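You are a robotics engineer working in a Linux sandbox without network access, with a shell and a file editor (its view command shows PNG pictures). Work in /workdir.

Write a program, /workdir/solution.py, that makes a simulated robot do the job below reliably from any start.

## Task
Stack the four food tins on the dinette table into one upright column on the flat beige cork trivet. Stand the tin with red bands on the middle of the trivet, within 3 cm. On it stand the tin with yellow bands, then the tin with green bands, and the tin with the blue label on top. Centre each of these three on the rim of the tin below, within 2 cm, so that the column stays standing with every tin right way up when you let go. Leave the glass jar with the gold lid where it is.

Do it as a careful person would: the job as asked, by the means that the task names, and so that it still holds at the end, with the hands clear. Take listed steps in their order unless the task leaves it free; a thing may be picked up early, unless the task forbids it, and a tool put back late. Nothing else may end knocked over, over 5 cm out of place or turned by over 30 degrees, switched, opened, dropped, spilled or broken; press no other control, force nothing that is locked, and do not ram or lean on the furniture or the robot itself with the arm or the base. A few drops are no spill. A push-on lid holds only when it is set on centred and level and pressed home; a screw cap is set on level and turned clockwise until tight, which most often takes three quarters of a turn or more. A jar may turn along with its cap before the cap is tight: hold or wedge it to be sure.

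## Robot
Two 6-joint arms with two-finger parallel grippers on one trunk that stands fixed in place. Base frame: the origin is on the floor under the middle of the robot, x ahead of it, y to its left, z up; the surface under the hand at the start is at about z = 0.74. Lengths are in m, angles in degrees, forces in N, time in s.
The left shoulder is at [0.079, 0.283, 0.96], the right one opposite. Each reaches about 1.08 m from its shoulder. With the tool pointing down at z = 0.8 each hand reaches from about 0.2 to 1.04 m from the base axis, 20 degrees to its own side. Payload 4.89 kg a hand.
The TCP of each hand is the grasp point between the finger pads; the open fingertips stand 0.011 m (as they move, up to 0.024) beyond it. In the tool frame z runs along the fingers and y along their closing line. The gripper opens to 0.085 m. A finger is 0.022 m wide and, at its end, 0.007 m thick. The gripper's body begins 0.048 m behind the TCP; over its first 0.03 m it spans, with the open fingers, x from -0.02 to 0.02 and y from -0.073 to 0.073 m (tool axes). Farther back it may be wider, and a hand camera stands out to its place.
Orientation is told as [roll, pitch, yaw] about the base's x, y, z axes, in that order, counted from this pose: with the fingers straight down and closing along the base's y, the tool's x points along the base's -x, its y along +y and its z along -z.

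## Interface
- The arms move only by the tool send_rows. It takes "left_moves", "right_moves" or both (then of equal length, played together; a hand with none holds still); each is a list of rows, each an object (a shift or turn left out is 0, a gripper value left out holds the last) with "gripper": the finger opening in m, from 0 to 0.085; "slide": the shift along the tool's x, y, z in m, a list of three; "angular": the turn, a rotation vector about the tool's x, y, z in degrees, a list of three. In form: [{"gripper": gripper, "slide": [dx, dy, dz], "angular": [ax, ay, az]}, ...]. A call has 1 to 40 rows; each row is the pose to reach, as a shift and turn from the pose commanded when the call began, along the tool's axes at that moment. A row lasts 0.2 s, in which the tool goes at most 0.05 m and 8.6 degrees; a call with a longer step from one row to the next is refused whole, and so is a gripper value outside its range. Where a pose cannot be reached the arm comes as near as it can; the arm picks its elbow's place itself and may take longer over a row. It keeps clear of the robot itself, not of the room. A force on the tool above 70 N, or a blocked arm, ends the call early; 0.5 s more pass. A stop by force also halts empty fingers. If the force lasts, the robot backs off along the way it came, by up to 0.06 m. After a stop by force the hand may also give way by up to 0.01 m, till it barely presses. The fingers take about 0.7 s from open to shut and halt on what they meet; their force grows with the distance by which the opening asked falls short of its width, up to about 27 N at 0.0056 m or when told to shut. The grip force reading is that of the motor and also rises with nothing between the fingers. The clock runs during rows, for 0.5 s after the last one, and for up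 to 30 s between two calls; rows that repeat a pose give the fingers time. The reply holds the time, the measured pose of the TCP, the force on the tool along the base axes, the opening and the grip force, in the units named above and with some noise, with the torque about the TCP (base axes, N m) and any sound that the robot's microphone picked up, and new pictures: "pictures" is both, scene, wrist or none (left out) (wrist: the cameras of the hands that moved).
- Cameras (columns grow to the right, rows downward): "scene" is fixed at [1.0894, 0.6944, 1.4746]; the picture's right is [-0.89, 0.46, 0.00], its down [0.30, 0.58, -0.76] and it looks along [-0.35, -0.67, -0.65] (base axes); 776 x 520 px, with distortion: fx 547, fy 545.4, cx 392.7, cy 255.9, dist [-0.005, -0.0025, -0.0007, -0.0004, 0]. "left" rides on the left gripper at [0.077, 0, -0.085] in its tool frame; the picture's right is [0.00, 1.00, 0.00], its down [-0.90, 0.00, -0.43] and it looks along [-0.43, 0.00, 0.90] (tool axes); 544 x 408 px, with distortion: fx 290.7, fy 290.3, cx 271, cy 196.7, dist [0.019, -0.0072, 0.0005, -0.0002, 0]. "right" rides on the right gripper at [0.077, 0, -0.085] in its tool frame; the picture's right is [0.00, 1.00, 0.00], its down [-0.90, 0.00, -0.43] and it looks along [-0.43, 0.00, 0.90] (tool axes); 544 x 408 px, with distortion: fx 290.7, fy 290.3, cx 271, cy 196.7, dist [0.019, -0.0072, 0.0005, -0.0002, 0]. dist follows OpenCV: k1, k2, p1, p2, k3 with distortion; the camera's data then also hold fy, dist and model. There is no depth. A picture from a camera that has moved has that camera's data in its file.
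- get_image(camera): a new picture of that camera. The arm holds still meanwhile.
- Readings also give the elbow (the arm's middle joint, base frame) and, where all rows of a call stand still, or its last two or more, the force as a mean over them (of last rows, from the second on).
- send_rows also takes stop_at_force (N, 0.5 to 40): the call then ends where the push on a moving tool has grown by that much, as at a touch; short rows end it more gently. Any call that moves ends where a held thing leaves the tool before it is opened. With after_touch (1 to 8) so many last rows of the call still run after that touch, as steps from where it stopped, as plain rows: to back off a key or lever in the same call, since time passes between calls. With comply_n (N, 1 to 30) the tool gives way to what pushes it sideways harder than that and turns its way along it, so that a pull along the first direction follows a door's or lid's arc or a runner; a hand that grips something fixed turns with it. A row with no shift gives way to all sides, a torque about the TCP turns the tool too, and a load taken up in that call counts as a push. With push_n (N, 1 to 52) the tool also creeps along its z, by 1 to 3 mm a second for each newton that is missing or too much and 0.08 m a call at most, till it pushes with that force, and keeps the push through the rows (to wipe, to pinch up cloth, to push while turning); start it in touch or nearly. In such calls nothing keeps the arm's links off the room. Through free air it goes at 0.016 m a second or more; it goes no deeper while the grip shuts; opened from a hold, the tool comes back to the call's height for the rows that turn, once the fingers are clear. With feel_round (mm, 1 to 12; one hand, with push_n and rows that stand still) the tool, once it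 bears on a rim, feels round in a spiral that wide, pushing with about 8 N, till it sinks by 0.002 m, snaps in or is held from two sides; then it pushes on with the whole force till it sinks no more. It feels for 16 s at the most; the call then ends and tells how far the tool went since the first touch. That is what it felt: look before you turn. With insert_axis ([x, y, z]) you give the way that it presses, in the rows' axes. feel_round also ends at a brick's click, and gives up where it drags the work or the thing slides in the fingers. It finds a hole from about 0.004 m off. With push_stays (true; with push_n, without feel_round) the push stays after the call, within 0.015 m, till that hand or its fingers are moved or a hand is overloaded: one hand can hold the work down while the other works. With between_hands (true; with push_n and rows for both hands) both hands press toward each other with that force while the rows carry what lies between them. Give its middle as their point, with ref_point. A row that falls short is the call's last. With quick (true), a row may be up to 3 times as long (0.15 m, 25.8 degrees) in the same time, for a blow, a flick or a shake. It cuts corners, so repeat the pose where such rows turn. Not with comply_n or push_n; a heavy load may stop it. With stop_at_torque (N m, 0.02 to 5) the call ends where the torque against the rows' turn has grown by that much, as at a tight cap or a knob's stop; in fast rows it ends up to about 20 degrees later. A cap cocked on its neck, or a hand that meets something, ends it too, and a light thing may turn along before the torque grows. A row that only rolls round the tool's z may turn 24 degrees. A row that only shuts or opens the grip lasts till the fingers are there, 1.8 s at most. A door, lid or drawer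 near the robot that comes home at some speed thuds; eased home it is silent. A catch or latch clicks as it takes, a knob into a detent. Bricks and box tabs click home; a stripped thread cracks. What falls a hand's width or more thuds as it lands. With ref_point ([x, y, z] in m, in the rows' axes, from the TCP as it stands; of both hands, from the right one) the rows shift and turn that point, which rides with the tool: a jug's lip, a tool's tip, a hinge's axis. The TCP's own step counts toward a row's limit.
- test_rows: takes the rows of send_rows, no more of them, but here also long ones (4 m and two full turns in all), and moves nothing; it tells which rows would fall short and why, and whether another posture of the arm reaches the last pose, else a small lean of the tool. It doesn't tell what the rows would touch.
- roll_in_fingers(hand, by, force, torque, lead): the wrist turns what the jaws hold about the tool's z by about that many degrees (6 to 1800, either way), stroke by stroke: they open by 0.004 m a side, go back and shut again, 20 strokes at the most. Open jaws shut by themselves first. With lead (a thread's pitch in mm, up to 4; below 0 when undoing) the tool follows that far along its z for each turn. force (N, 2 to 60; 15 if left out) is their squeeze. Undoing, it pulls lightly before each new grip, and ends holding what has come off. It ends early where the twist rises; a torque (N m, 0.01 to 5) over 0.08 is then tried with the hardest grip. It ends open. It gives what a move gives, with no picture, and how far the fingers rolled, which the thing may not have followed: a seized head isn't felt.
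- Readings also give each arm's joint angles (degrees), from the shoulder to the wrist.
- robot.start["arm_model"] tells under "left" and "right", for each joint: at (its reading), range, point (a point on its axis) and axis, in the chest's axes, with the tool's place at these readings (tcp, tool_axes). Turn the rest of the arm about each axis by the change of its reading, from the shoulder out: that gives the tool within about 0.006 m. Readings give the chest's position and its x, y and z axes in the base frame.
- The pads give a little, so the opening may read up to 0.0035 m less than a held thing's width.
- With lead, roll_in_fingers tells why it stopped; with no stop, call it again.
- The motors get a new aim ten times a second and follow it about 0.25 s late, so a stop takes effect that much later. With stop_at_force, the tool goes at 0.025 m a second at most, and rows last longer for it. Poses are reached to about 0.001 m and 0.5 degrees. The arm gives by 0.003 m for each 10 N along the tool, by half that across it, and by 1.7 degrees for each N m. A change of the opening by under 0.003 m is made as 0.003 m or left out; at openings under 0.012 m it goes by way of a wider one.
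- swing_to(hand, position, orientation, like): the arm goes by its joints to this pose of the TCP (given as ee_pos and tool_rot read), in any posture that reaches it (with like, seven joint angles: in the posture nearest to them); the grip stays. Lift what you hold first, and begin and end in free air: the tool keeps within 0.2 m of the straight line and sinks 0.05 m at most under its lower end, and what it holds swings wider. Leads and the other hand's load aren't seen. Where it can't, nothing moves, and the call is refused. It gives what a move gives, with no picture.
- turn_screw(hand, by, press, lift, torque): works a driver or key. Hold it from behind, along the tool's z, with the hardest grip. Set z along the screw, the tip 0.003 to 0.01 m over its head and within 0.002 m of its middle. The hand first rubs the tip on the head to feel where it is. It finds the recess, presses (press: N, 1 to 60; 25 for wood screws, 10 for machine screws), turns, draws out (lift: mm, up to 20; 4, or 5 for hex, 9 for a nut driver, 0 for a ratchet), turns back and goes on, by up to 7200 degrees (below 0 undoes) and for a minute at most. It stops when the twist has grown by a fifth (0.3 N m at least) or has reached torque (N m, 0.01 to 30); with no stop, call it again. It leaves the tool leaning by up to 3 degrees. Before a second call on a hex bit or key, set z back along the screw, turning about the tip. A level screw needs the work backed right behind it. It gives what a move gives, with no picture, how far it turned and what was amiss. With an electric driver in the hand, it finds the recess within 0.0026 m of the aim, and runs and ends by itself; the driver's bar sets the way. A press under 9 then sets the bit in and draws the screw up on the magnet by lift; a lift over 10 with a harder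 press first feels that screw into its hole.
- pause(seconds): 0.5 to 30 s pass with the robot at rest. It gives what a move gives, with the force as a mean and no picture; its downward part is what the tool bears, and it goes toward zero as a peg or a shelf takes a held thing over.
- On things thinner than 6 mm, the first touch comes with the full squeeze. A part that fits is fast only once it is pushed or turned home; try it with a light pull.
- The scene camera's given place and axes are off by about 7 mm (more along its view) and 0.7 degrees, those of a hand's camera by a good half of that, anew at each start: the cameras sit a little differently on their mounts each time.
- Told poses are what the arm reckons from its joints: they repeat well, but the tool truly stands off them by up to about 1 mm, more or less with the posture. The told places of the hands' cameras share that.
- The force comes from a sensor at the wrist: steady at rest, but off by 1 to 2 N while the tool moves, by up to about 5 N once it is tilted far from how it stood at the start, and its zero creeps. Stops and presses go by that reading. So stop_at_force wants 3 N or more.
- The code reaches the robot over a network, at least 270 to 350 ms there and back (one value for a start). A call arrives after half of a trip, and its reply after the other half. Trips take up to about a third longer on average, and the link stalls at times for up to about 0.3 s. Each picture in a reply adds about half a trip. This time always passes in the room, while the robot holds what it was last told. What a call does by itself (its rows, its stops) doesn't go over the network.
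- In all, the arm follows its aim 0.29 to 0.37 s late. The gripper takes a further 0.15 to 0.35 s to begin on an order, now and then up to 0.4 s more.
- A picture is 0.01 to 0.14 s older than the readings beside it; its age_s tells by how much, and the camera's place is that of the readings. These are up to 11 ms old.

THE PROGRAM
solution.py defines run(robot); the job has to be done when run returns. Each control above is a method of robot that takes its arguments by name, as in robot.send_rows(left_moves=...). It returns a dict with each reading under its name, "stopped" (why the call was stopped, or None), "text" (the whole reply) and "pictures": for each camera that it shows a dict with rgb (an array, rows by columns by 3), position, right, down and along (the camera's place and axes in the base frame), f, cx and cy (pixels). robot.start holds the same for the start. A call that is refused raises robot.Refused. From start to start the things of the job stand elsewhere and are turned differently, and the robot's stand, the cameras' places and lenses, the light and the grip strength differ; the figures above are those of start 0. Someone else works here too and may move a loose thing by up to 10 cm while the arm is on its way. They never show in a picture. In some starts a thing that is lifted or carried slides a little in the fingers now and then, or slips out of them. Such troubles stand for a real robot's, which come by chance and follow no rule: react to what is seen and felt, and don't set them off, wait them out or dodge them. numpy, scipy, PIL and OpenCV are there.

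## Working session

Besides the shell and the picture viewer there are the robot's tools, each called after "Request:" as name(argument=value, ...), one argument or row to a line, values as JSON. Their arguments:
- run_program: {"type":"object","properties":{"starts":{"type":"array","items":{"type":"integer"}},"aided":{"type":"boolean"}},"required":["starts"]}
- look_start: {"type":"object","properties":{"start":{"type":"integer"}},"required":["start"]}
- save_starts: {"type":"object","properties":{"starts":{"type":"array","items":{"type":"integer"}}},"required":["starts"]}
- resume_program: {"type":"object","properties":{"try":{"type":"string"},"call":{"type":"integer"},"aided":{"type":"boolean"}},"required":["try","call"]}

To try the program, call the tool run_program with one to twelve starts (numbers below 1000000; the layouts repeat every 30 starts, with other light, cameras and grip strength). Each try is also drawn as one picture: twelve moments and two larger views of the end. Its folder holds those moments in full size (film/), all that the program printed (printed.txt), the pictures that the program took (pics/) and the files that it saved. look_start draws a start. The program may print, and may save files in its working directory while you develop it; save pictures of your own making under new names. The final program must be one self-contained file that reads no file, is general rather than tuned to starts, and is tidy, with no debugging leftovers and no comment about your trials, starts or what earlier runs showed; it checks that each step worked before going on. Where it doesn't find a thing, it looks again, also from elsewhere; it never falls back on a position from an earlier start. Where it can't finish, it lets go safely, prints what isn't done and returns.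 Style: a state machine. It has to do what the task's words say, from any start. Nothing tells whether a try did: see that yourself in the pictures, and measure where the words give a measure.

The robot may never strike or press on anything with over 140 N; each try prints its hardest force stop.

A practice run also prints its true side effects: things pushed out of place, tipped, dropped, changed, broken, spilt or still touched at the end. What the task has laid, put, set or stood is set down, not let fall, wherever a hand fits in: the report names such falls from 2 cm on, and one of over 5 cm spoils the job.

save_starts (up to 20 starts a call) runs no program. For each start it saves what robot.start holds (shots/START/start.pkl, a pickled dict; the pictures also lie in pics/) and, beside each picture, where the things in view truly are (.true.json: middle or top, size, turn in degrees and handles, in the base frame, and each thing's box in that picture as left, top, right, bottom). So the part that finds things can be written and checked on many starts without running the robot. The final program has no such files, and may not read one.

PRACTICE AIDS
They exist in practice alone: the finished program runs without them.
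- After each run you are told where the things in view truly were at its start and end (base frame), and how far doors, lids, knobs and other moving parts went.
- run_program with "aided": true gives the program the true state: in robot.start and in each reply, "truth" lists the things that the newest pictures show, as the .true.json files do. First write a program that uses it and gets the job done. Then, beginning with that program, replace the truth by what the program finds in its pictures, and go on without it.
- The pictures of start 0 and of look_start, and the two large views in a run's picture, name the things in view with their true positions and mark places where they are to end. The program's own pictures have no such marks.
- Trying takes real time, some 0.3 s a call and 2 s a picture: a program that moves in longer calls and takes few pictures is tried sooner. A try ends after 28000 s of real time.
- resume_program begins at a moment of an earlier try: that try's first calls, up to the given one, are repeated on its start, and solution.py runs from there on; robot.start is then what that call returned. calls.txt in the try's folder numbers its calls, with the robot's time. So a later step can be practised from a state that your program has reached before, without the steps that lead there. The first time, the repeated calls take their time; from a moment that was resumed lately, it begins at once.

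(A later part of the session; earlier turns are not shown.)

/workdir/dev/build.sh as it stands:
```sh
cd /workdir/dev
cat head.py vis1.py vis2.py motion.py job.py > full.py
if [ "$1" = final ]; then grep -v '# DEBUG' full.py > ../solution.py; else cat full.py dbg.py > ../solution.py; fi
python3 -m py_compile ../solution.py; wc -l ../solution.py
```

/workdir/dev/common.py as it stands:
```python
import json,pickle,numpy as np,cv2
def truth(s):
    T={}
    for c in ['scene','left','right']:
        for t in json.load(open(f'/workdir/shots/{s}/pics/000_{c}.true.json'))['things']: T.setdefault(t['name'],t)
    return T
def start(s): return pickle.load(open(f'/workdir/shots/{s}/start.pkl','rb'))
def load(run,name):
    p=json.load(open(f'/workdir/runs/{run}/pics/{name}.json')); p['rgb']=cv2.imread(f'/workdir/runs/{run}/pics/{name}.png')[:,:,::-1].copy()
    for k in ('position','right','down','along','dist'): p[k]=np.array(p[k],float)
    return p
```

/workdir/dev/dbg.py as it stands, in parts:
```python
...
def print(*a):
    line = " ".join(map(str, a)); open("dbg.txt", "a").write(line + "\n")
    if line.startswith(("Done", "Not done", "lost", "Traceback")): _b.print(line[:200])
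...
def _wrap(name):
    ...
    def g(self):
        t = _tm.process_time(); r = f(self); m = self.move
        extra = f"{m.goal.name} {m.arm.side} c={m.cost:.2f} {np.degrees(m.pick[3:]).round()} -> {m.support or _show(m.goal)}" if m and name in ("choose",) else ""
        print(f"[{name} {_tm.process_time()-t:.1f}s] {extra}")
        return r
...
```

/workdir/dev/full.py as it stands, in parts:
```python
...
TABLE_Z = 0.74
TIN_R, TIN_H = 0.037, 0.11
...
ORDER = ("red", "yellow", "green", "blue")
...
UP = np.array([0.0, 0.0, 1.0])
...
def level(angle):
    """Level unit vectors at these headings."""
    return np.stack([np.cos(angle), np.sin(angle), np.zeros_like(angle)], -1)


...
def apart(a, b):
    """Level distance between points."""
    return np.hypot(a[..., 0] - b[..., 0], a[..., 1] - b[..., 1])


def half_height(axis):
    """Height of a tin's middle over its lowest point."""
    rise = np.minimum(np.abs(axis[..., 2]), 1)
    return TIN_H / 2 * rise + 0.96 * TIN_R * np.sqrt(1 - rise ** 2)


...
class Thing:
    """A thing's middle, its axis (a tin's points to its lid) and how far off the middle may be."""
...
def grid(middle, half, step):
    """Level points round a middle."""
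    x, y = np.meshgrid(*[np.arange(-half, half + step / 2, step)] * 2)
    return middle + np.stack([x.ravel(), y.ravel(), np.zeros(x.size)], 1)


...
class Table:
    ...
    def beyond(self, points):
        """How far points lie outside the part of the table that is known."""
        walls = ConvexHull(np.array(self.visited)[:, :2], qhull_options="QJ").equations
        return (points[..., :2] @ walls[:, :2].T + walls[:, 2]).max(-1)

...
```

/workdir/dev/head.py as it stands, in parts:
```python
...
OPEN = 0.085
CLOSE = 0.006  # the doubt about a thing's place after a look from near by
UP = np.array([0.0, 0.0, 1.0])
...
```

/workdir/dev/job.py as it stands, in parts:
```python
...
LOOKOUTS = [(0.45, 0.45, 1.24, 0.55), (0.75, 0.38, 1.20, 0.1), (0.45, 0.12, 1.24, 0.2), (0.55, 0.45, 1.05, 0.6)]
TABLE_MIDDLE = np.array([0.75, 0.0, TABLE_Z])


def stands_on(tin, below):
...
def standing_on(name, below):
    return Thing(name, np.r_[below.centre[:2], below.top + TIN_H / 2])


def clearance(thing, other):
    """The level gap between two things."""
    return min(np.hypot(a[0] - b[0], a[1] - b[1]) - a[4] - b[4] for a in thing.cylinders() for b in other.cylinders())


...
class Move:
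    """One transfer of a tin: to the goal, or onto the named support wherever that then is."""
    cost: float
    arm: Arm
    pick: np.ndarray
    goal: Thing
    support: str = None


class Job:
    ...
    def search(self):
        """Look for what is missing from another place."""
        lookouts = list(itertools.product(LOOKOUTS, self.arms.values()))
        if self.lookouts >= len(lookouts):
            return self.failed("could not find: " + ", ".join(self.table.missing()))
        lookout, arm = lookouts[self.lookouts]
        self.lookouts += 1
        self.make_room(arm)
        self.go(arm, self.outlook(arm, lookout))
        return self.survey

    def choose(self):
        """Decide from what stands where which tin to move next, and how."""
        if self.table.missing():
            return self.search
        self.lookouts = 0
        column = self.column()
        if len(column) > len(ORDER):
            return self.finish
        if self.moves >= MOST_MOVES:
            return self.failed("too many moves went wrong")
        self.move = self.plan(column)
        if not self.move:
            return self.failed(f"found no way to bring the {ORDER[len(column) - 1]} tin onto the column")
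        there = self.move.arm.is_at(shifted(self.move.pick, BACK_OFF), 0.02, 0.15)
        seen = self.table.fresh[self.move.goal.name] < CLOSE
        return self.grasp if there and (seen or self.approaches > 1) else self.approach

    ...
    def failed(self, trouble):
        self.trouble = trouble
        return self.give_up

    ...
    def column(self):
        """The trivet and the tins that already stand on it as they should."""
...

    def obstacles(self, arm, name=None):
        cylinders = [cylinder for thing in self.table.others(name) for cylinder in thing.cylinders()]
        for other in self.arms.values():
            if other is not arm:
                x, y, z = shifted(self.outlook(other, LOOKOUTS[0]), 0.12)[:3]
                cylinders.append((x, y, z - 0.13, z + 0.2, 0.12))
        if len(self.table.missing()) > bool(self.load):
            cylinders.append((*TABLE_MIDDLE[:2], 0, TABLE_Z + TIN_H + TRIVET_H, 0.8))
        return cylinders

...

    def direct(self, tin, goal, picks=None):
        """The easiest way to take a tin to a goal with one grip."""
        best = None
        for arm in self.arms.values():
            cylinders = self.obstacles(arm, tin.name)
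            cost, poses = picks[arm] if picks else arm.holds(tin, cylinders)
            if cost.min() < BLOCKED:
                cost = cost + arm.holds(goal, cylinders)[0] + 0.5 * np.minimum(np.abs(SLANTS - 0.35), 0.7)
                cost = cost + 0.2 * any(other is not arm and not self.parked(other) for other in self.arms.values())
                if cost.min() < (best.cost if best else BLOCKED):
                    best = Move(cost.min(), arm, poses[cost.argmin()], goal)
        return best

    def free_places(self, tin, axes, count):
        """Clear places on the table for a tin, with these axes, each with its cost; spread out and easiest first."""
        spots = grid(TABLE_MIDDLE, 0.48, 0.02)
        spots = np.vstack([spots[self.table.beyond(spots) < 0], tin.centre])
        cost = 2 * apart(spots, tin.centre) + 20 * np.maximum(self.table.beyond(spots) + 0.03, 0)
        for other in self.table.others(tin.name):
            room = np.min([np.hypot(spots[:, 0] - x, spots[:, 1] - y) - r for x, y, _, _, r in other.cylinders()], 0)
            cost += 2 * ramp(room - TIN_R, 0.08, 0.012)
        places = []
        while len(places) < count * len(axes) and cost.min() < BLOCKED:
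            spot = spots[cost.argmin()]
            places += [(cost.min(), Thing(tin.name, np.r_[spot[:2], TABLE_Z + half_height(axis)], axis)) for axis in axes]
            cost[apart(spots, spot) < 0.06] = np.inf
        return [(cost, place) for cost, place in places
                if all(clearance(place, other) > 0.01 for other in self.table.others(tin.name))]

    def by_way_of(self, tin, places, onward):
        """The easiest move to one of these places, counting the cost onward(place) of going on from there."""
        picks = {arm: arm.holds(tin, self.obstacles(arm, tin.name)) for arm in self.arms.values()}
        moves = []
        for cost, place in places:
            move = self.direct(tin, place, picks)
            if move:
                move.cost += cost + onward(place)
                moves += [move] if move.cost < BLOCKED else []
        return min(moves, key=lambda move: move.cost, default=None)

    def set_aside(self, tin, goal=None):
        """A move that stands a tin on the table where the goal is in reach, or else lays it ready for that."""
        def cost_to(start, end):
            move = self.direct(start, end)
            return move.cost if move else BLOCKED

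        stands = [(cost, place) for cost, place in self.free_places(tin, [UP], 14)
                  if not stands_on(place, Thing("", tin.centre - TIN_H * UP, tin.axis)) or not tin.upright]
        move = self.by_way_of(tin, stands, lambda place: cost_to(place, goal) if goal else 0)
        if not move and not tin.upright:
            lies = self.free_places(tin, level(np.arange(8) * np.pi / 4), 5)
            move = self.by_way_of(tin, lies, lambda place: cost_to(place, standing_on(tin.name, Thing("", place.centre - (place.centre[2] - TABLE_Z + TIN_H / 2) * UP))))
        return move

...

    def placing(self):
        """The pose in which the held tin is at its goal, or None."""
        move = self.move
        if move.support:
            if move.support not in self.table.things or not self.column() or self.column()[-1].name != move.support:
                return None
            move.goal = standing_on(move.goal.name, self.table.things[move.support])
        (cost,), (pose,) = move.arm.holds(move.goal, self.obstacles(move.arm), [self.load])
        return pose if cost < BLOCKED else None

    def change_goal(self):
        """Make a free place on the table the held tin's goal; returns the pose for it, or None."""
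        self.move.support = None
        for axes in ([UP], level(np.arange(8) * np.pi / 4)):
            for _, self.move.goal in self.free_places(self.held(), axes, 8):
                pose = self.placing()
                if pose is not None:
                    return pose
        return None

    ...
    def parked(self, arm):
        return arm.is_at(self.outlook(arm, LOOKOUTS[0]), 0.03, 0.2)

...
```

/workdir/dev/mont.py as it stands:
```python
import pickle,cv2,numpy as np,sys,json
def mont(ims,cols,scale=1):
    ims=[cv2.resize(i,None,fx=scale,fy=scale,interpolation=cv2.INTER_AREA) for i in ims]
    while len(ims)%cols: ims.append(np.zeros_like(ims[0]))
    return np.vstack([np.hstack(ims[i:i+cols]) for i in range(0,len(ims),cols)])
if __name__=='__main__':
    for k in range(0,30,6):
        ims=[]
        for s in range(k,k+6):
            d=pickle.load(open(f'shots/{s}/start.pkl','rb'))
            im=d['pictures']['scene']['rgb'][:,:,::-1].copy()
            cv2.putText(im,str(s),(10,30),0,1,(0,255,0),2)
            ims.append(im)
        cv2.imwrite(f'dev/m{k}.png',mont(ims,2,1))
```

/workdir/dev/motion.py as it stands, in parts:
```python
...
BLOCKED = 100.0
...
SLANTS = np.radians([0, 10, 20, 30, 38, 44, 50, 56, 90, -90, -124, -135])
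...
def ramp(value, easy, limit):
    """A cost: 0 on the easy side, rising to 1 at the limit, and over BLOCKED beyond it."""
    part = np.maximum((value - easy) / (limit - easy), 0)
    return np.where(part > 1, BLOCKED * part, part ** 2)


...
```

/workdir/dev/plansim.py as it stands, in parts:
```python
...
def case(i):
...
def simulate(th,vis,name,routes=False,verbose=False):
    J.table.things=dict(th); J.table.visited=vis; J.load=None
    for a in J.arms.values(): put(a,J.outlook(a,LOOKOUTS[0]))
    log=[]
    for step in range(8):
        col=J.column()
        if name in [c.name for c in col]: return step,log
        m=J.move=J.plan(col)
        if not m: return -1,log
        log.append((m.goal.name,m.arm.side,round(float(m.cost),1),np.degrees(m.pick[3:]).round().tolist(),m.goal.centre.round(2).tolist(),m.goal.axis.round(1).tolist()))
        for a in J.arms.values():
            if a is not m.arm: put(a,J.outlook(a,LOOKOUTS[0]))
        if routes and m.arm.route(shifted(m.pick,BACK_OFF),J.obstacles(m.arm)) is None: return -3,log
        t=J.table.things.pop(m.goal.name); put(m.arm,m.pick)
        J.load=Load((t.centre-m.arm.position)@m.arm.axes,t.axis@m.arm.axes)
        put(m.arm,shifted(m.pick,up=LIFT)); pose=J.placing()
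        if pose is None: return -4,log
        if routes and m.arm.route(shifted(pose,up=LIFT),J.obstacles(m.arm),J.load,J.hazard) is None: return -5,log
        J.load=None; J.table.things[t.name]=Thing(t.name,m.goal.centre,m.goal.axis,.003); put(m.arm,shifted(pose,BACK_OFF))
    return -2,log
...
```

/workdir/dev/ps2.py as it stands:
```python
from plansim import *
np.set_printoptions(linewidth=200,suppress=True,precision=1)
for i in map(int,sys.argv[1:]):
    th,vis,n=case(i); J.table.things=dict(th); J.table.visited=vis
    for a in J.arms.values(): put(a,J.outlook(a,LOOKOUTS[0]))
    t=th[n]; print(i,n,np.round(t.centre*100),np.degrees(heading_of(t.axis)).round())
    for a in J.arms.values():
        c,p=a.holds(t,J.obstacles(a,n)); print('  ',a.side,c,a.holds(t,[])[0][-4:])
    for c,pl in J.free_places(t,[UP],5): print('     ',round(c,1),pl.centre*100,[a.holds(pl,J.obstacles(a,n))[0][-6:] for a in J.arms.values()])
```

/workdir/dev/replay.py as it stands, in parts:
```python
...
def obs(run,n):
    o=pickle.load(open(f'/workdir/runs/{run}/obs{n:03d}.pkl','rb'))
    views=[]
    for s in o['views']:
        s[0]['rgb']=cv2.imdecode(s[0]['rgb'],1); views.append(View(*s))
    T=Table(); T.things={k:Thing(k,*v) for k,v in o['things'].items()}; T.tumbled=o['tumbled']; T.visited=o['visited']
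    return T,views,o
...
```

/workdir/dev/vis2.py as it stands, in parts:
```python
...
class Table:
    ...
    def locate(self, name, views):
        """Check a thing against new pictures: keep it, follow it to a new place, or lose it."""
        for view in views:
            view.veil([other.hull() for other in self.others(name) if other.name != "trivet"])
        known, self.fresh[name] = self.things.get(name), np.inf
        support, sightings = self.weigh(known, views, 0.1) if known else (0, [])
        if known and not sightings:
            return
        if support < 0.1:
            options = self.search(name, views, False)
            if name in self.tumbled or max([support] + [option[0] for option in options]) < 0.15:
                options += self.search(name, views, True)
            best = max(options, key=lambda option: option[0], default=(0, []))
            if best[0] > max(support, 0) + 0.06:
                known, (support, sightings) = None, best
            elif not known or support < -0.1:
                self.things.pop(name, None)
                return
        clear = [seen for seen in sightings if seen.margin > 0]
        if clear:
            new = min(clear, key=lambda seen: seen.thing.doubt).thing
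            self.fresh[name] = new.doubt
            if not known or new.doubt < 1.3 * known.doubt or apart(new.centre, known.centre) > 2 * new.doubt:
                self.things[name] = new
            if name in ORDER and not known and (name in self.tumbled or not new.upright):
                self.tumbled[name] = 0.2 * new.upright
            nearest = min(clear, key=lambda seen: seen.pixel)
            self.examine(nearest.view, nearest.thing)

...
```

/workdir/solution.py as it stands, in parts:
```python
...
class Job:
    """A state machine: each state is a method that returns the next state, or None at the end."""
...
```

```bash
cd /workdir/dev; F="0 3 26 91 93 136 166 179 192 210"; sed -i 's/for c,pl in J.free_places(t,\[UP\],5)/print("    ",{k:(v.centre*100).round().tolist() for k,v in th.items()})\n    for c,pl in J.free_places(t,[UP],0)/' ps2.py; python3 ps2.py $F | cut -c1-250; PATCH='SLANTS=np.radians([0, 10, 20, 30, 38, 44, 50, 56, 90, -90, -124, -135,-44,-56,124,135]); GRIPS[:]=[Load.seated(s) for s in SLANTS]' python3 plansim.py 0 $F | cut -c1-250
```

```text
0 blue [92. 15. 78.] -31.0
   left [1957.1 1615.  1175.9  912.3  825.5  754.6  679.1  599.5  378.2  379.7    2.6    2.7] [0.6 1.9 1.7 1.8]
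   right [1909.2 1529.2 1137.   776.9  688.2  623.7  561.4  501.5  212.5  212.8  105.4  122.9] [212.5 212.8 105.4 122.9]
     {'red': [88.0, 31.0, 81.0], 'trivet': [88.0, 31.0, 75.0], 'yellow': [88.0, 31.0, 92.0], 'green': [88.0, 31.0, 103.0], 'blue': [92.0, 15.0, 78.0], 'jar': [102.0, 25.0, 79.0]}
3 blue [99. -1. 78.] 156.0
   left [1403.  1033.   578.7  457.1  118.8  125.   131.2  123.   391.5  385.   980.1 1117.8] [ 391.5  383.9  980.1 1117.8]
   right [1705.3 1212.6  699.9  626.7  557.2  574.5  595.8  671.5  206.   205.4  643.   777.5] [203.5 202.9 643.  777.5]
     {'red': [80.0, -2.0, 81.0], 'trivet': [80.0, -2.0, 75.0], 'yellow': [80.0, -2.0, 92.0], 'green': [80.0, -2.0, 103.0], 'blue': [99.0, -1.0, 78.0], 'jar': [90.0, 19.0, 79.0]}
26 blue [99. 14. 78.] -163.0
   left [1403.1 1028.2  592.   531.7  525.6  563.4  549.8  530.9  122.6  166.3  653.7  796.3] [122.5 121.4 653.7 796.3]
   right [1639.8 1198.2  837.9  721.1  715.2  767.7  861.9  837.2  611.5  485.3 1087.  1230.2] [ 610.3  485.3 1087.  1230.2]
     {'red': [78.0, -2.0, 81.0], 'trivet': [78.0, -2.0, 75.0], 'yellow': [78.0, -2.0, 92.0], 'green': [78.0, -2.0, 103.0], 'blue': [99.0, 14.0, 78.0], 'jar': [87.0, 19.0, 79.0]}
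91 green [97.  7. 78.] 151.0
   left [1402.6 1031.6  554.5  425.9  437.8  438.6  445.5  457.8  278.6  277.1  821.   962.4] [234.9 222.4 821.  962.4]
   right [1841.4 1308.   682.9  553.5  437.8  449.1  462.4  484.5  524.3  524.   584.5  708.2] [224.1 223.7 584.5 708.2]
     {'red': [89.0, 0.0, 81.0], 'trivet': [89.0, 0.0, 75.0], 'yellow': [89.0, 0.0, 92.0], 'green': [97.0, 7.0, 78.0], 'blue': [95.0, 19.0, 80.0], 'jar': [85.0, 28.0, 79.0]}
93 blue [98.  4. 78.] 20.0
   left [2038.5 1679.3 1259.4  950.2  858.1  785.7  711.1  634.9  157.3  158.   592.2  644.5] [157.1 157.8   1.1   1.2]
   right [2304.7 1969.5 1534.  1280.  1197.6 1129.2 1055.7  977.4  373.4  484.9  704.6  747.5] [373.1 484.7 113.  103. ]
     {'red': [80.0, -2.0, 81.0], 'trivet': [80.0, -2.0, 75.0], 'yellow': [80.0, -2.0, 92.0], 'green': [80.0, -2.0, 103.0], 'blue': [98.0, 4.0, 78.0], 'jar': [90.0, 19.0, 79.0]}
136 blue [114.  -0.  78.] -178.0
   left [1864.7 1417.8  935.3  789.9  780.   819.8  872.8  929.2  967.9  966.4 1211.4 1356.4] [ 642.3  640.7 1211.4 1356.4]
   right [1831.7 1389.   856.3  628.8  386.6  325.9  262.3  283.4  721.3  647.9 1235.6 1380.2] [ 720.9  647.9 1235.6 1380.2]
     {'red': [95.0, 5.0, 81.0], 'trivet': [95.0, 5.0, 75.0], 'yellow': [95.0, 5.0, 92.0], 'green': [95.0, 5.0, 103.0], 'blue': [114.0, -0.0, 78.0], 'jar': [105.0, 22.0, 79.0]}
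166 blue [112. -11.  78.] -118.0
   left [2116.8 1618.1 1242.8  740.1  709.4  687.9  667.8  649.5 1167.6 1167.6  661.9  698.4] [595.  595.  660.5 698.4]
   right [1915.8 1360.8  692.1  218.6  194.5  187.9  189.9  199.7  446.4  445.9  876.8 1006.1] [ 446.4  445.9  875.9 1005.9]
     {'red': [95.0, 5.0, 81.0], 'trivet': [95.0, 5.0, 75.0], 'yellow': [95.0, 5.0, 92.0], 'green': [95.0, 5.0, 103.0], 'blue': [112.0, -11.0, 78.0], 'jar': [105.0, 22.0, 79.0]}
179 blue [89. 12. 78.] 156.0
   left [1402.6 1032.2  821.1  795.6  760.6  737.   755.2  720.5  644.   642.4  644.9  777.6] [  2.3   0.4 611.4 749.8]
   right [1733.5 1200.1  831.7  794.7  759.6  736.   754.   719.3  114.4  457.9  481.7  606.8] [113.4 113.1 481.7 606.8]
     {'red': [77.0, 18.0, 81.0], 'trivet': [77.0, 18.0, 75.0], 'yellow': [77.0, 18.0, 92.0], 'green': [77.0, 18.0, 103.0], 'blue': [89.0, 12.0, 78.0], 'jar': [87.0, 26.0, 79.0]}
192 blue [93.  7. 78.] -85.0
   left [1691.8 1483.2 1364.7 1201.3 1120.1 1171.4 1107.3 1084.7  549.9  397.3  674.3  722.2] [1.2 1.5 0.9 0.8]
   right [2071.6  914.9  466.7  448.3  449.8  483.6  493.1  503.7  773.6  773.3 1034.3 1156.1] [118.2 117.9 394.7 495.6]
     {'red': [84.0, 1.0, 81.0], 'trivet': [84.0, 1.0, 75.0], 'yellow': [84.0, 1.0, 92.0], 'green': [84.0, 1.0, 103.0], 'blue': [93.0, 7.0, 78.0], 'jar': [93.0, 21.0, 79.0]}
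210 yellow [103.   3.  78.] -22.0
   left [2353.8 2021.5 1586.2 1332.  1250.6 1183.3 1110.8 1033.4  437.4  452.2  665.2  698.6] [437.4 452.2   3.    2.9]
   right [2200.7 1837.3 1423.2 1102.1 1009.6  937.9  865.   791.4  353.   353.3  822.9  838.9] [352.8 353.3 127.8 126.8]
     {'red': [88.0, 31.0, 81.0], 'trivet': [88.0, 31.0, 75.0], 'yellow': [103.0, 3.0, 78.0], 'green': [70.0, 27.0, 80.0], 'blue': [88.0, 7.0, 80.0], 'jar': [102.0, 25.0, 79.0]}
[(-1, 9), (2, 1)] cpu 0.4 1.4
0 -1 gap 0.055 [0.92 0.15] []
26 -1 gap 0.029 [0.99 0.14] []
91 -1 gap 0.015 [0.97 0.07] [('blue', 'left', 0.8, [-85.0, 20.0, 0.0], [0.75, 0.16, 0.8], [0.0, 0.0, 1.0])]
93 -1 gap 0.064 [0.98 0.04] []
136 -1 gap 0.082 [ 1.14 -0.  ] []
166 -1 gap 0.127 [ 1.12 -0.11] []
179 -1 gap 0.035 [0.89 0.12] []
192 -1 gap 0.019 [0.93 0.07] []
210 -1 gap 0.065 [1.03 0.03] [('blue', 'left', 0.1, [-23.0, 20.0, 0.0], [0.85, 0.1, 0.8], [0.0, 0.0, 1.0])]
```

```bash
cd /workdir/dev; python3 - <<'EOF'
s=open('job.py').read()
a=s.index('    def direct(self'); b=s.index('    def placing(self)')
s=s[:a]+'''    def free_places(self, tin, axes, count):
        """Clear places on the table for a tin, with these axes, each with its cost; spread out and nearest first."""
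        spots = grid(TABLE_MIDDLE, 0.48, 0.02)
        spots = np.vstack([spots[self.table.beyond(spots) < 0], tin.centre])
        others, distance = self.table.others(tin.name), apart(spots, tin.centre)
        cost = 20 * np.maximum(self.table.beyond(spots) + 0.03, 0)
        for other in others:
            room = np.min([np.hypot(spots[:, 0] - x, spots[:, 1] - y) - r for x, y, _, _, r in other.cylinders()], 0)
            cost += 2 * ramp(room - TIN_R, 0.08, 0.012)
        places = []
        while len(places) < count * len(axes) and cost.min() < BLOCKED:
            best = np.argmin(cost + 2 * distance)
            places += [(cost[best], Thing(tin.name, np.r_[spots[best, :2], TABLE_Z + half_height(axis)], axis))
                       for axis in axes]
            cost[apart(spots, spots[best]) < 0.07] = np.inf
        return [(cost, place) for cost, place in places if all(clearance(place, other) > 0.01 for other in others)]

    def first_move(self, tin, goal, stops, direct, without=()):
        """The first move on a tin's easiest way to the goal, by way of these stops if need be; or None."""
        tolls, places = zip((BLOCKED, tin), (0, goal), *stops)
        arms, centres = list(self.arms.values()), np.array([place.centre for place in places])
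        holds = [[arm.holds(place, self.obstacles(arm, [tin, *without])) for place in places] for arm in arms]
        cost = np.array([[cost for cost, _ in row] for row in holds])
        legs = cost[:, :, None] + cost[:, None] + 0.5 * np.minimum(np.abs(SLANTS - 0.35), 0.7)  # arm, from, to, grip
        legs += (2 + 2 * apart(centres[:, None], centres) + tolls)[..., None]
        legs[:, ~np.array([direct] + [place.upright for place in places[1:]]), 1] = BLOCKED
        legs[[self.parked(arm) for arm in arms], 0] += 0.2
        onward = np.where(np.arange(len(places)) == 1, 0, BLOCKED)
        for _ in range(3):
            onward = np.minimum(onward, (legs.min((0, 3)) + onward).min(1))
        total = legs[:, 0] + onward[:, None]
        arm, place, grip = np.unravel_index(total.argmin(), total.shape)
        return Move(arms[arm], holds[arm][0][1][grip], places[place]) if total.min() < BLOCKED else None

    def bring(self, tin, column, without=()):
        """The next move for a tin: onto the column if it is due and in reach, else to a better place on the table."""
        storey = ORDER.index(tin.name)
        goal = Thing(tin.name, np.r_[column[-1].centre[:2], column[0].top + (storey + 0.5) * TIN_H])
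        move = self.first_move(tin, goal, [], True, without) if storey == len(column) - 1 and tin.upright else None
        if move:
            move.support = column[-1].name
            return move
        stops = [(cost, place) for cost, place in self.free_places(tin, [UP, *LEVEL_AXES], 18)
                 if place.axis @ tin.axis < 0.9 or apart(place.centre, tin.centre) > 0.05]
        return self.first_move(tin, goal, stops, False, without)

    def plan(self, column):
        """The next move: clear the top of the column, stand up what has fallen, or build on."""
        loose = [self.table.things[name] for name in ORDER[len(column) - 1:]]
        goal = standing_on(loose[0].name, column[-1])
        in_the_way = [tin for tin in loose if tin is not loose[0] and tin.top > goal.bottom and clearance(tin, goal) < 0.005
                      or any(tin.bottom > other.top - 0.01 and clearance(tin, other) < 0 for other in loose)]
        wanted = sorted(in_the_way, key=lambda tin: -tin.top) or [tin for tin in loose if not tin.upright] or loose[:1]
        for tin in wanted:
            move = self.bring(tin, column)
            if move:
                return move
        tin = wanted[0]
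        groups = [[other] for other in loose if other is not tin]
        groups += [column[:rest:-1] for rest in reversed(range(len(column) - 1)) if not tin.upright]
        moves = (self.bring(tin, column, group) and self.bring(group[0], column) for group in groups)
        return next(filter(None, moves), None)

'''+s[b:]
s=s.replace('''    def obstacles(self, arm, name=None):
        cylinders = [cylinder for thing in self.table.others(name) for cylinder in thing.cylinders()]
''','''    def obstacles(self, arm, without=()):
        names = self.table.things.keys() - {thing.name for thing in without}
        cylinders = [cylinder for name in names for cylinder in self.table.things[name].cylinders()]
''')
s=s.replace("    cost: float\n    arm: Arm","    arm: Arm")
s=s.replace("for axes in ([UP], level(np.arange(8) * np.pi / 4)):","for axes in ([UP], LEVEL_AXES):")
s=s.replace("TABLE_MIDDLE = np.array([0.75, 0.0, TABLE_Z])\n","TABLE_MIDDLE = np.array([0.75, 0.0, TABLE_Z])\nLEVEL_AXES = level(np.arange(8) * np.pi / 4)\n")
open('job.py','w').write(s)
EOF
sed -i 's/ c={m.cost:.2f}//' dbg.py; sed -i 's/round(float(m.cost),1),//' plansim.py
sh build.sh; F="0 3 26 91 93 136 166 179 192 210"; time python3 plansim.py 0 $F | cut -c1-350
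```

```text
1243 ../solution.py
[(-2, 2), (-1, 4), (3, 1), (4, 1), (6, 1), (7, 1)] cpu 7.8 25.2
26 -1 gap 0.029 [0.99 0.14] []
91 -1 gap 0.015 [0.97 0.07] []
93 -2 gap 0.064 [0.98 0.04] [('green', 'left', [-31.0, 20.0, 0.0], [0.75, 0.14, 0.8], [0.0, 0.0, 1.0]), ('yellow', 'left', [-31.0, 20.0, 0.0], [0.59, 0.16, 0.8], [0.0, 0.0, 1.0]), ('red', 'left', [-31.0, 20.0, 0.0], [0.69, 0.28, 0.8], [0.0, 0.0, 1.0])]
136 -1 gap 0.082 [ 1.14 -0.  ] []
166 -1 gap 0.127 [ 1.12 -0.11] []
192 -2 gap 0.019 [0.93 0.07] [('green', 'left', [-28.0, 20.0, 0.0], [0.67, 0.0, 0.8], [0.0, 0.0, 1.0]), ('yellow', 'left', [-28.0, 20.0, 0.0], [0.71, 0.16, 0.8], [0.0, 0.0, 1.0]), ('red', 'right', [39.0, 20.0, 0.0], [0.97, -0.12, 0.8], [0.0, 0.0, 1.0])]
real	0m51.388s
user	1m18.889s
sys	0m0.179s
```

```bash
cd /workdir/dev; sed -i 's/for step in range(8)/for step in range(14)/' plansim.py; cp full.py full_a.py; (SRC=/workdir/dev/full_a.py ROUTES=1 python3 plansim.py 200 > ps_out.txt 2>&1 &) ; sed -n 58,72p ../runs/008_start60/calls.txt; tail -22 ../runs/008_start60/calls.txt
```

```text
58 174.5 s send_rows
59 178.9 s send_rows
60 179.8 s get_image
61 184.1 s send_rows
62 186.0 s send_rows
63 188.6 s send_rows
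64 189.4 s get_image
65 194.7 s send_rows
66 195.2 s get_image
67 195.7 s get_image
68 196.2 s get_image
69 197.7 s get_image
70 198.3 s get_image
71 198.9 s get_image
72 206.7 s send_rows
61 184.1 s send_rows
62 186.0 s send_rows
63 188.6 s send_rows
64 189.4 s get_image
65 194.7 s send_rows
66 195.2 s get_image
67 195.7 s get_image
68 196.2 s get_image
69 197.7 s get_image
70 198.3 s get_image
71 198.9 s get_image
72 206.7 s send_rows
73 209.2 s send_rows
74 211.4 s send_rows
75 215.4 s send_rows
76 217.2 s pause
77 220.0 s send_rows
78 222.3 s send_rows
79 222.6 s get_image
80 223.3 s get_image
81 223.9 s get_image
82 236.2 s send_rows
```

```bash
cd /workdir/dev; python3 - <<'EOF'
from common import start
m=start(0)['arm_model']
open('dbg.py','a').write('''_MODEL = %r
_run = run
def run(robot):
    st = robot.start
    if st["t"] > 1:
        st.setdefault("arm_model", _MODEL)
        st["pictures"] = {c: robot.get_image(camera=c)["pictures"][c] for c in ("scene", "left", "right")}
    _run(robot)
''' % m)
EOF
sh build.sh
```

```text
1251 ../solution.py
```

Request:
resume_program(
  try="008_start60",
  call=81,
)

```text
start 60: the program ran to its end; ended at 233 s after 7 calls; force stops 0; side effects: chowder tin1 tipped; picture: runs/009_start60/film.png
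truly, at the start (base frame, m): tomatoes tin middle [0.783, 0.132, 0.795], turned -146.0 degrees; cork trivet middle [0.879, 0.309, 0.746], turned 171.0 degrees; sweetcorn tin middle [1.0, -0.133, 0.795], turned -67.0 degrees; pears tin middle [0.701, 0.267, 0.795], turned 25.0 degrees; chowder tin middle [0.881, 0.071, 0.795], turned -112.0 degrees
truly, at the end (base frame, m): tomatoes tin middle [0.88, 0.307, 0.807], turned -157.0 degrees; cork trivet middle [0.879, 0.309, 0.746], turned 171.0 degrees; sweetcorn tin middle [0.88, 0.307, 0.917], turned -56.0 degrees; pears tin middle [0.88, 0.307, 1.027], turned 28.0 degrees; chowder tin middle [0.935, 0.128, 0.775], turned -73.0 degrees
Not done: found no way to bring the red tin onto the column. Not known to be on the column: red, yellow, green, blue.
```

```bash
cd /workdir/dev; cat ../runs/009_start60/dbg.txt; ls ../runs/009_start60 ../runs/009_start60/pics | head -40; python3 - <<'EOF'
from replay import *
T,views,o=obs('009_start60',1)
cv2.imwrite('a.png',np.vstack([np.hstack([cv2.resize(v.rgb[:,:,::-1],(544,408)) for v in views[k:k+3]]) for k in (0,3)]))
EOF
```

```text
  obs1 re=890,300,795~11/11 ye=895,299,905~12/12 gr=896,317,1015~14/14 bl=934,126,776[0.96 0.28 0.  ]~14/14 ja=1016,251,790~12/12 tr=869,305,746~15/15 {'blue': 0.0}
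[begin 31.3s] 
[choose 0.3s] 
Not done: found no way to bring the red tin onto the column. Not known to be on the column: red, yellow, green, blue.
../runs/009_start60:
calls.txt
dbg.txt
film
film.png
obs001.pkl
pics
printed.txt
solution.py

../runs/009_start60/pics:
106_right.json
106_right.png
107_scene.json
107_scene.png
108_left.json
108_left.png
109_right.json
109_right.png
111_scene.json
111_scene.png
112_left.json
112_left.png
113_right.json
113_right.png[ WARN:0@0.427] global loadsave.cpp:1063 imwrite_ Unsupported depth image for selected encoder is fallbacked to CV_8U.
```

View /workdir/dev/a.png

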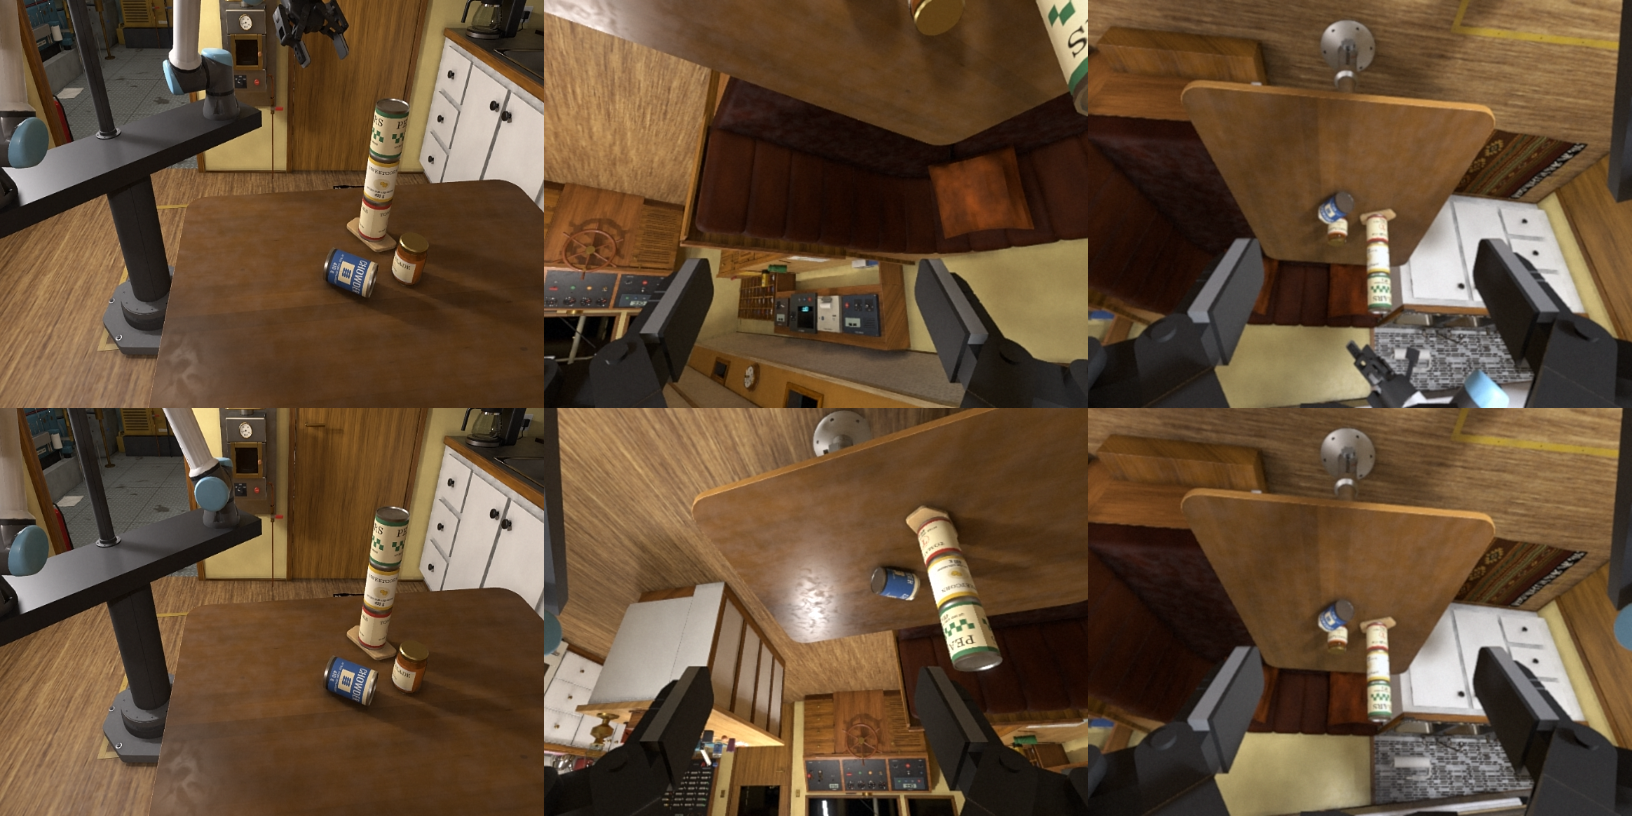

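```bash
cd /workdir/dev; cat > seed.py <<'EOF'
import sys,pickle
o=pickle.load(open(f'/workdir/runs/{sys.argv[1]}/obs{int(sys.argv[2]):03d}.pkl','rb'))
S={k:(v[0].tolist(),v[1].tolist(),float(v[2])) for k,v in o['things'].items()}
open('/workdir/solution.py','a').write(f'''
_ji = Job.__init__
def _seeded(self, robot):
    _ji(self, robot)
    self.table.things = {{k: Thing(k, np.array(v[0]), np.array(v[1]), v[2]) for k, v in {S!r}.items()}}
    self.table.visited = [np.array(v) for v in {[v.tolist() for v in o['visited']]!r}]
    self.table.tumbled = { {k:float(v) for k,v in o['tumbled'].items()}!r}
Job.__init__ = _seeded
''')
EOF
sh build.sh; python3 seed.py 008_start60 14; cat ps_out.txt
```

```text
1251 ../solution.py
[(-2, 1), (-1, 4), (2, 124), (3, 67), (4, 1), (6, 1), (7, 1), (9, 1)] cpu 3.6 51.8
26 -1 gap 0.029 [0.99 0.14] []
91 -1 gap 0.015 [0.97 0.07] []
136 -1 gap 0.082 [ 1.14 -0.  ] []
166 -1 gap 0.127 [ 1.12 -0.11] []
192 -2 gap 0.019 [0.93 0.07] [('green', 'left', [-28.0, 20.0, 0.0], [0.67, 0.0, 0.8], [0.0, 0.0, 1.0]), ('yellow', 'left', [-28.0, 20.0, 0.0], [0.71, 0.16, 0.8], [0.0, 0.0, 1.0]), ('red', 'right', [39.0, 20.0, 0.0], [0.97, -0.12, 0.8], [0.0, 0.0, 1.0])]
```

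Request:
resume_program(
  try="008_start60",
  call=81,
)

```text
start 60: the program ran to its end; ended at 447 s after 81 calls; force stops 0; side effects: none; picture: runs/010_start60/film.png
truly, at the start (base frame, m): tomatoes tin middle [0.783, 0.132, 0.795], turned -146.0 degrees; cork trivet middle [0.879, 0.309, 0.746], turned 171.0 degrees; sweetcorn tin middle [1.0, -0.133, 0.795], turned -67.0 degrees; pears tin middle [0.701, 0.267, 0.795], turned 25.0 degrees; chowder tin middle [0.881, 0.071, 0.795], turned -112.0 degrees
truly, at the end (base frame, m): tomatoes tin middle [0.88, 0.307, 0.807], turned -157.0 degrees; cork trivet middle [0.879, 0.309, 0.746], turned 171.0 degrees; sweetcorn tin middle [0.88, 0.307, 0.917], turned -56.0 degrees; pears tin middle [0.88, 0.307, 1.027], turned 28.0 degrees; chowder tin middle [0.881, 0.306, 1.137], turned -116.0 degrees
lost 0.024 stopped in row 15 (left hand): the held thing left the tool; the commanded pose is now the measured one
lost 0.0232 stopped in row 7 (left hand): the held thing left the tool; the commanded pose is now the measured one
Done: the four tins stand in one column on the trivet. Off centre: red 6 mm, yellow 1 mm, green 1 mm, blue 1 mm.
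```

```bash
cd /workdir/dev; cut -c1-230 ../runs/010_start60/dbg.txt
```

```text
  obs1 re=879,307,807~7/12 ye=879,307,917~7/13 gr=879,307,1027~7/15 bl=935,127,776[0.97 0.26 0.  ]~14/14 ja=1017,250,790~9/12 tr=877,307,746~7/15 {'blue': 0.0}
[begin 16.3s] 
[choose 1.1s] blue left [-165.  -34.    0.] -> bl=710,260,776[-0. -1.  0.]~0
[approach 0.5s] 
  obs2 re=879,307,807~7/33 ye=879,307,917~7/36 gr=879,307,1027~7/40 bl=936,128,776[0.95 0.3  0.  ]~3/3 ja=1017,250,790~9/24 tr=877,307,746~7/33 {'blue': 2.0}
[choose 1.1s] blue left [-162.  -34.    0.] -> bl=710,260,776[0. 1. 0.]~0
grasp blue left [-162.  -34.    0.] 0.89 [-0.     -0.0002 -0.    ] False
   held 0.89 [ 0.4  0.  -1. ] -1.8 w 0.0736 t 271.5
[lift 0.1s] 
   held 0.86 [ 0.5  0.  -0.7] -0.3 w 0.0736 t 276.0
[carry 0.5s] 
   held 0.86 [ 0.4  0.  -0.8] -1.4 w 0.0736 t 280.1
lower blue dz 0.0003 gap 0.0002 off 0.0003 tilt 0.3 True
  obs3 re=879,307,807~7/10 ye=879,307,917~7/37 gr=879,307,1027~7/40 bl=710,261,776[0.01 1.   0.  ]~3/3 ja=1017,250,790~9/23 tr=874,303,746~7/7 {'blue': 2.0}
[choose 1.1s] blue left [ 90. -52.   0.] -> bl=870,100,795~0
[approach 0.5s] 
  obs4 re=879,307,807~7/25 ye=879,307,917~7/30 gr=879,307,1027~7/37 bl=710,259,776[0. 1. 0.]~4/4 ja=1017,250,790~9/23 tr=875,308,746~7/7 {'blue': 2.0}
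[choose 1.0s] blue left [ 90. -52.   0.] -> bl=810,140,795~0
grasp blue left [ 90. -52.   0.] 0.82 [-0.0005  0.0002 -0.0006] False
   held 0.85 [ 0.9 -0.  -2.3] -2.2 w 0.074 t 309.0
[lift 0.1s] 
   held 0.81 [-4.3 -0.   9. ] -25.0 w 0.074 t 315.5
[carry 0.7s] 
   held 0.81 [ 0.1  0.  -0. ] 0.0 w 0.074 t 318.9
[carry 0.5s] 
   held 0.79 [0.1 0.  0.1] 0.3 w 0.074 t 323.0
lower blue dz 0.0006 gap 0.0005 off 0.0002 tilt 0.2 True
  obs5 re=879,305,807~8/8 ye=879,307,917~7/37 gr=879,307,1027~7/40 bl=810,140,795~4/4 ja=1017,250,790~9/23 tr=875,302,746~7/7 {'blue': 2.0}
[choose 0.1s] blue left [-21.  20.   0.] -> green
[approach 0.4s] 
  obs6 re=879,305,807~9/9 ye=879,307,917~7/37 gr=879,307,1027~7/40 bl=810,139,795~4/4 ja=1017,250,790~9/23 tr=874,301,746~9/9 {'blue': 2.0}
[choose 0.1s] blue left [-21.  20.   0.] -> green
grasp blue left [-21.  20.   0.] 0.83 [ 0.0001  0.0003 -0.    ] False
   held 0.84 [-0.3  0.   0.1] -0.4 w 0.074 t 344.3
[lift 0.1s] 
lost 0.024 stopped in row 15 (left hand): the held thing left the tool; the commanded pose is now the measured one
[carry 0.4s] 
[recover 0.0s] 
  obs7 re=879,305,807~9/25 ye=879,307,917~7/30 gr=879,306,1027~4/4 bl=809,205,795~19/19 ja=1020,245,790~10/10 tr=874,301,746~9/38 {'blue': 0.2}
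[choose 0.1s] blue left [14. 20.  0.] -> green
[approach 0.4s] 
  obs8 re=879,306,807~10/10 ye=879,307,917~7/36 gr=879,306,1027~4/40 bl=814,219,795~4/4 ja=1018,246,790~11/11 tr=873,303,746~10/10 {'blue': 0.9}
[choose 0.1s] blue left [34. 30.  0.] -> green
[approach 0.4s] 
  obs9 re=879,305,807~12/12 ye=879,307,917~7/33 gr=879,306,1027~4/39 bl=815,218,795~5/5 ja=1018,246,790~11/17 tr=874,302,746~11/11 {'blue': 1.9}
[choose 0.1s] blue left [34. 30.  0.] -> green
grasp blue left [34. 30.  0.] 0.84 [-0.0002  0.0006  0.0001] False
   held 0.84 [-0.2 -0.   0.1] -0.3 w 0.0736 t 389.1
[lift 0.1s] 
lost 0.0232 stopped in row 7 (left hand): the held thing left the tool; the commanded pose is now the measured one
[carry 0.5s] 
[recover 0.0s] 
  obs10 re=880,305,807~8/8 ye=879,307,917~7/13 gr=879,306,1027~7/40 bl=817,166,795~5/5 ja=1021,248,790~8/8 tr=879,304,746~9/9 {'blue': 0.2}
[choose 0.1s] blue left [-9. 20.  0.] -> green
[approach 0.4s] 
  obs11 re=879,306,807~8/8 ye=879,307,917~7/37 gr=879,306,1027~7/40 bl=816,168,795~4/4 ja=1021,248,790~8/23 tr=874,302,746~8/8 {'blue': 0.9}
[choose 0.1s] blue left [-8. 20.  0.] -> green
grasp blue left [-8. 20.  0.] 0.85 [ 0.0005  0.     -0.0002] False
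   held 0.83 [-0.3 -0.   0.1] -0.3 w 0.0716 t 422.8
[lift 0.1s] 
   held 0.82 [ 2.3 -0.   6.1] -0.6 w 0.0704 t 428.2
[carry 1.5s] 
   held 0.82 [ 0.2  0.  -0.2] 0.0 w 0.0704 t 433.6
lower blue dz 0.0001 gap 0.0001 off 0.0005 tilt 0.1 True
  obs12 re=879,306,807~8/25 ye=879,307,917~7/30 gr=879,306,1027~5/5 bl=879,306,1137~3/4 ja=1021,248,790~8/23 tr=874,302,746~8/25 {'blue': 2.0}
[choose 0.0s] blue left [-8. 20.  0.] -> green
[finish 0.4s] 
  obs13 re=879,306,807~8/12 ye=879,307,917~7/13 gr=879,306,1027~5/16 bl=879,306,1137~3/32 ja=1021,248,790~8/23 tr=874,302,746~8/15 {'blue': 2.0}
[choose 0.0s] blue left [-8. 20.  0.] -> green
Done: the four tins stand in one column on the trivet. Off centre: red 6 mm, yellow 1 mm, green 1 mm, blue 1 mm.
[finish 0.0s] 
```

View /workdir/runs/010_start60/film.png

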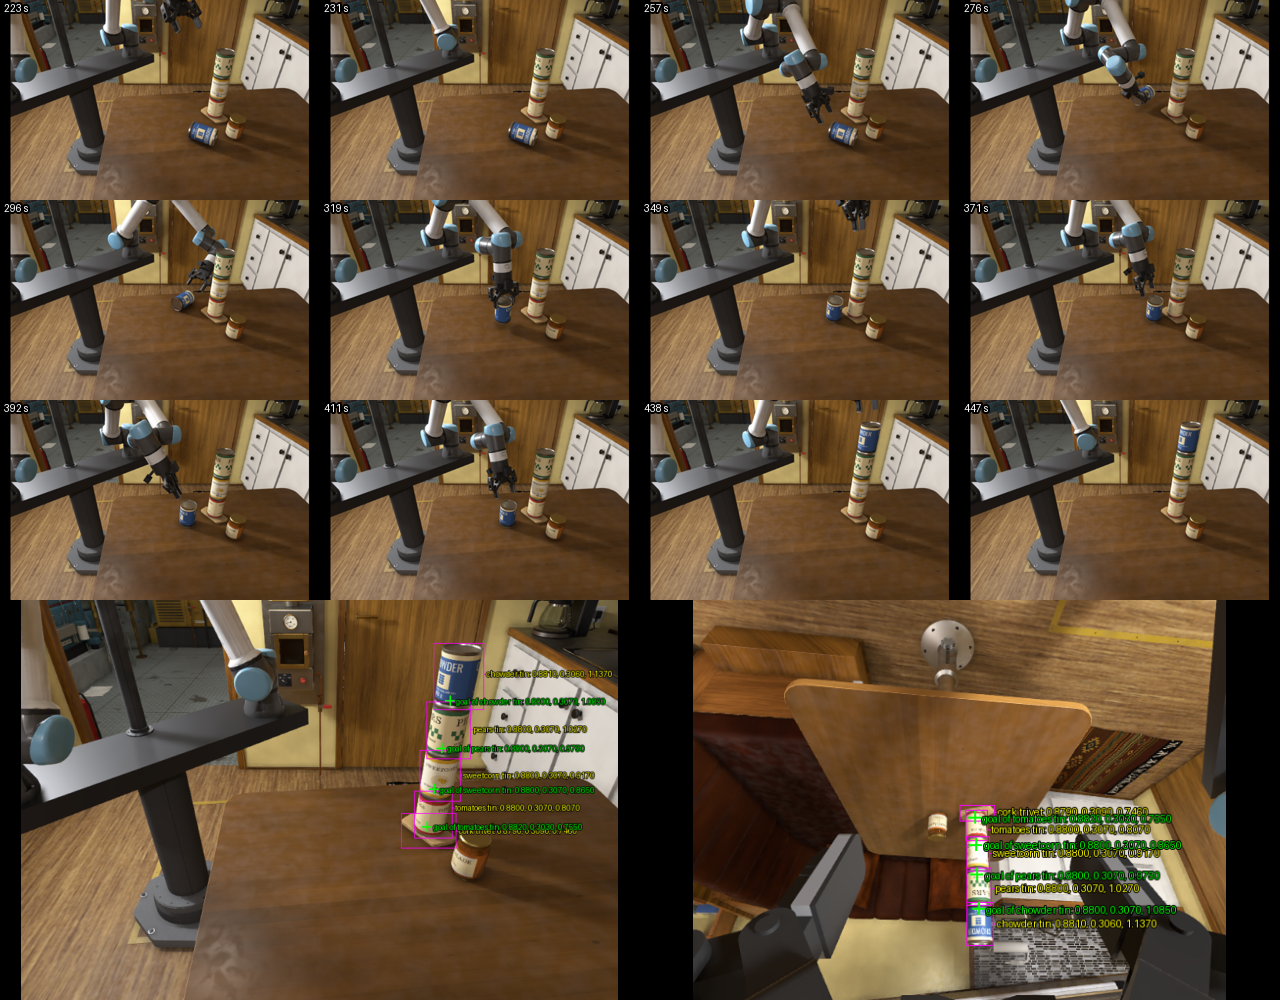

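```bash
cd /workdir/dev; python3 - <<'EOF'
s=open('vis2.py').read()
s=s.replace("new.doubt < 1.3 * known.doubt or","new.doubt < max(known.doubt, 0.0045) or")
open('vis2.py','w').write(s)
s=open('head.py').read()
s=s.replace("CLOSE = 0.006","CLOSE = 0.008")
open('head.py','w').write(s)
s=open('job.py').read()
s=s.replace('''        """Look for what is missing from another place."""
        lookouts = list(itertools.product(LOOKOUTS, self.arms.values()))
        if self.lookouts >= len(lookouts):
            return self.failed("could not find: " + ", ".join(self.table.missing()))
''','''        """Something is missing or seems out of reach: look again from another place."""
        lookouts = list(itertools.product(LOOKOUTS, self.arms.values()))
        if self.lookouts >= len(lookouts):
            missing = ", ".join(self.table.missing())
            return self.failed(f"could not find: {missing}" if missing else "found no way to go on with the tins")
''')
s=s.replace('''        self.lookouts = 0
        column = self.column()
        if len(column) > len(ORDER):''','''        column = self.column()
        if len(column) > len(ORDER):''')
s=s.replace('''            return self.failed(f"found no way to bring the {ORDER[len(column) - 1]} tin onto the column")
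''','''            return self.search
        self.lookouts = 0
''')
open('job.py','w').write(s)
EOF
sh build.sh; python3 - <<'EOF'
from plansim import *
th,vis,n=case(192); r,log=simulate(th,vis,n,True); print(r)
for l in log: print(l)
EOF
```

```text
1252 ../solution.py
-2
('green', 'left', [-28.0, 20.0, 0.0], [0.67, 0.0, 0.8], [0.0, 0.0, 1.0])
('yellow', 'left', [-28.0, 20.0, 0.0], [0.71, 0.16, 0.8], [0.0, 0.0, 1.0])
('red', 'right', [39.0, 20.0, 0.0], [0.97, -0.12, 0.8], [0.0, 0.0, 1.0])
('red', 'right', [18.0, 20.0, 0.0], [0.84, 0.01, 0.81], [0.0, 0.0, 1.0])
('red', 'right', [39.0, 20.0, 0.0], [0.97, -0.12, 0.8], [0.0, 0.0, 1.0])
('red', 'right', [18.0, 20.0, 0.0], [0.84, 0.01, 0.81], [0.0, 0.0, 1.0])
('red', 'right', [39.0, 20.0, 0.0], [0.97, -0.12, 0.8], [0.0, 0.0, 1.0])
('red', 'right', [18.0, 20.0, 0.0], [0.84, 0.01, 0.81], [0.0, 0.0, 1.0])
('red', 'right', [39.0, 20.0, 0.0], [0.97, -0.12, 0.8], [0.0, 0.0, 1.0])
('red', 'right', [18.0, 20.0, 0.0], [0.84, 0.01, 0.81], [0.0, 0.0, 1.0])
('red', 'right', [39.0, 20.0, 0.0], [0.97, -0.12, 0.8], [0.0, 0.0, 1.0])
('red', 'right', [18.0, 20.0, 0.0], [0.84, 0.01, 0.81], [0.0, 0.0, 1.0])
('red', 'right', [39.0, 20.0, 0.0], [0.97, -0.12, 0.8], [0.0, 0.0, 1.0])
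('red', 'right', [18.0, 20.0, 0.0], [0.84, 0.01, 0.81], [0.0, 0.0, 1.0])
```

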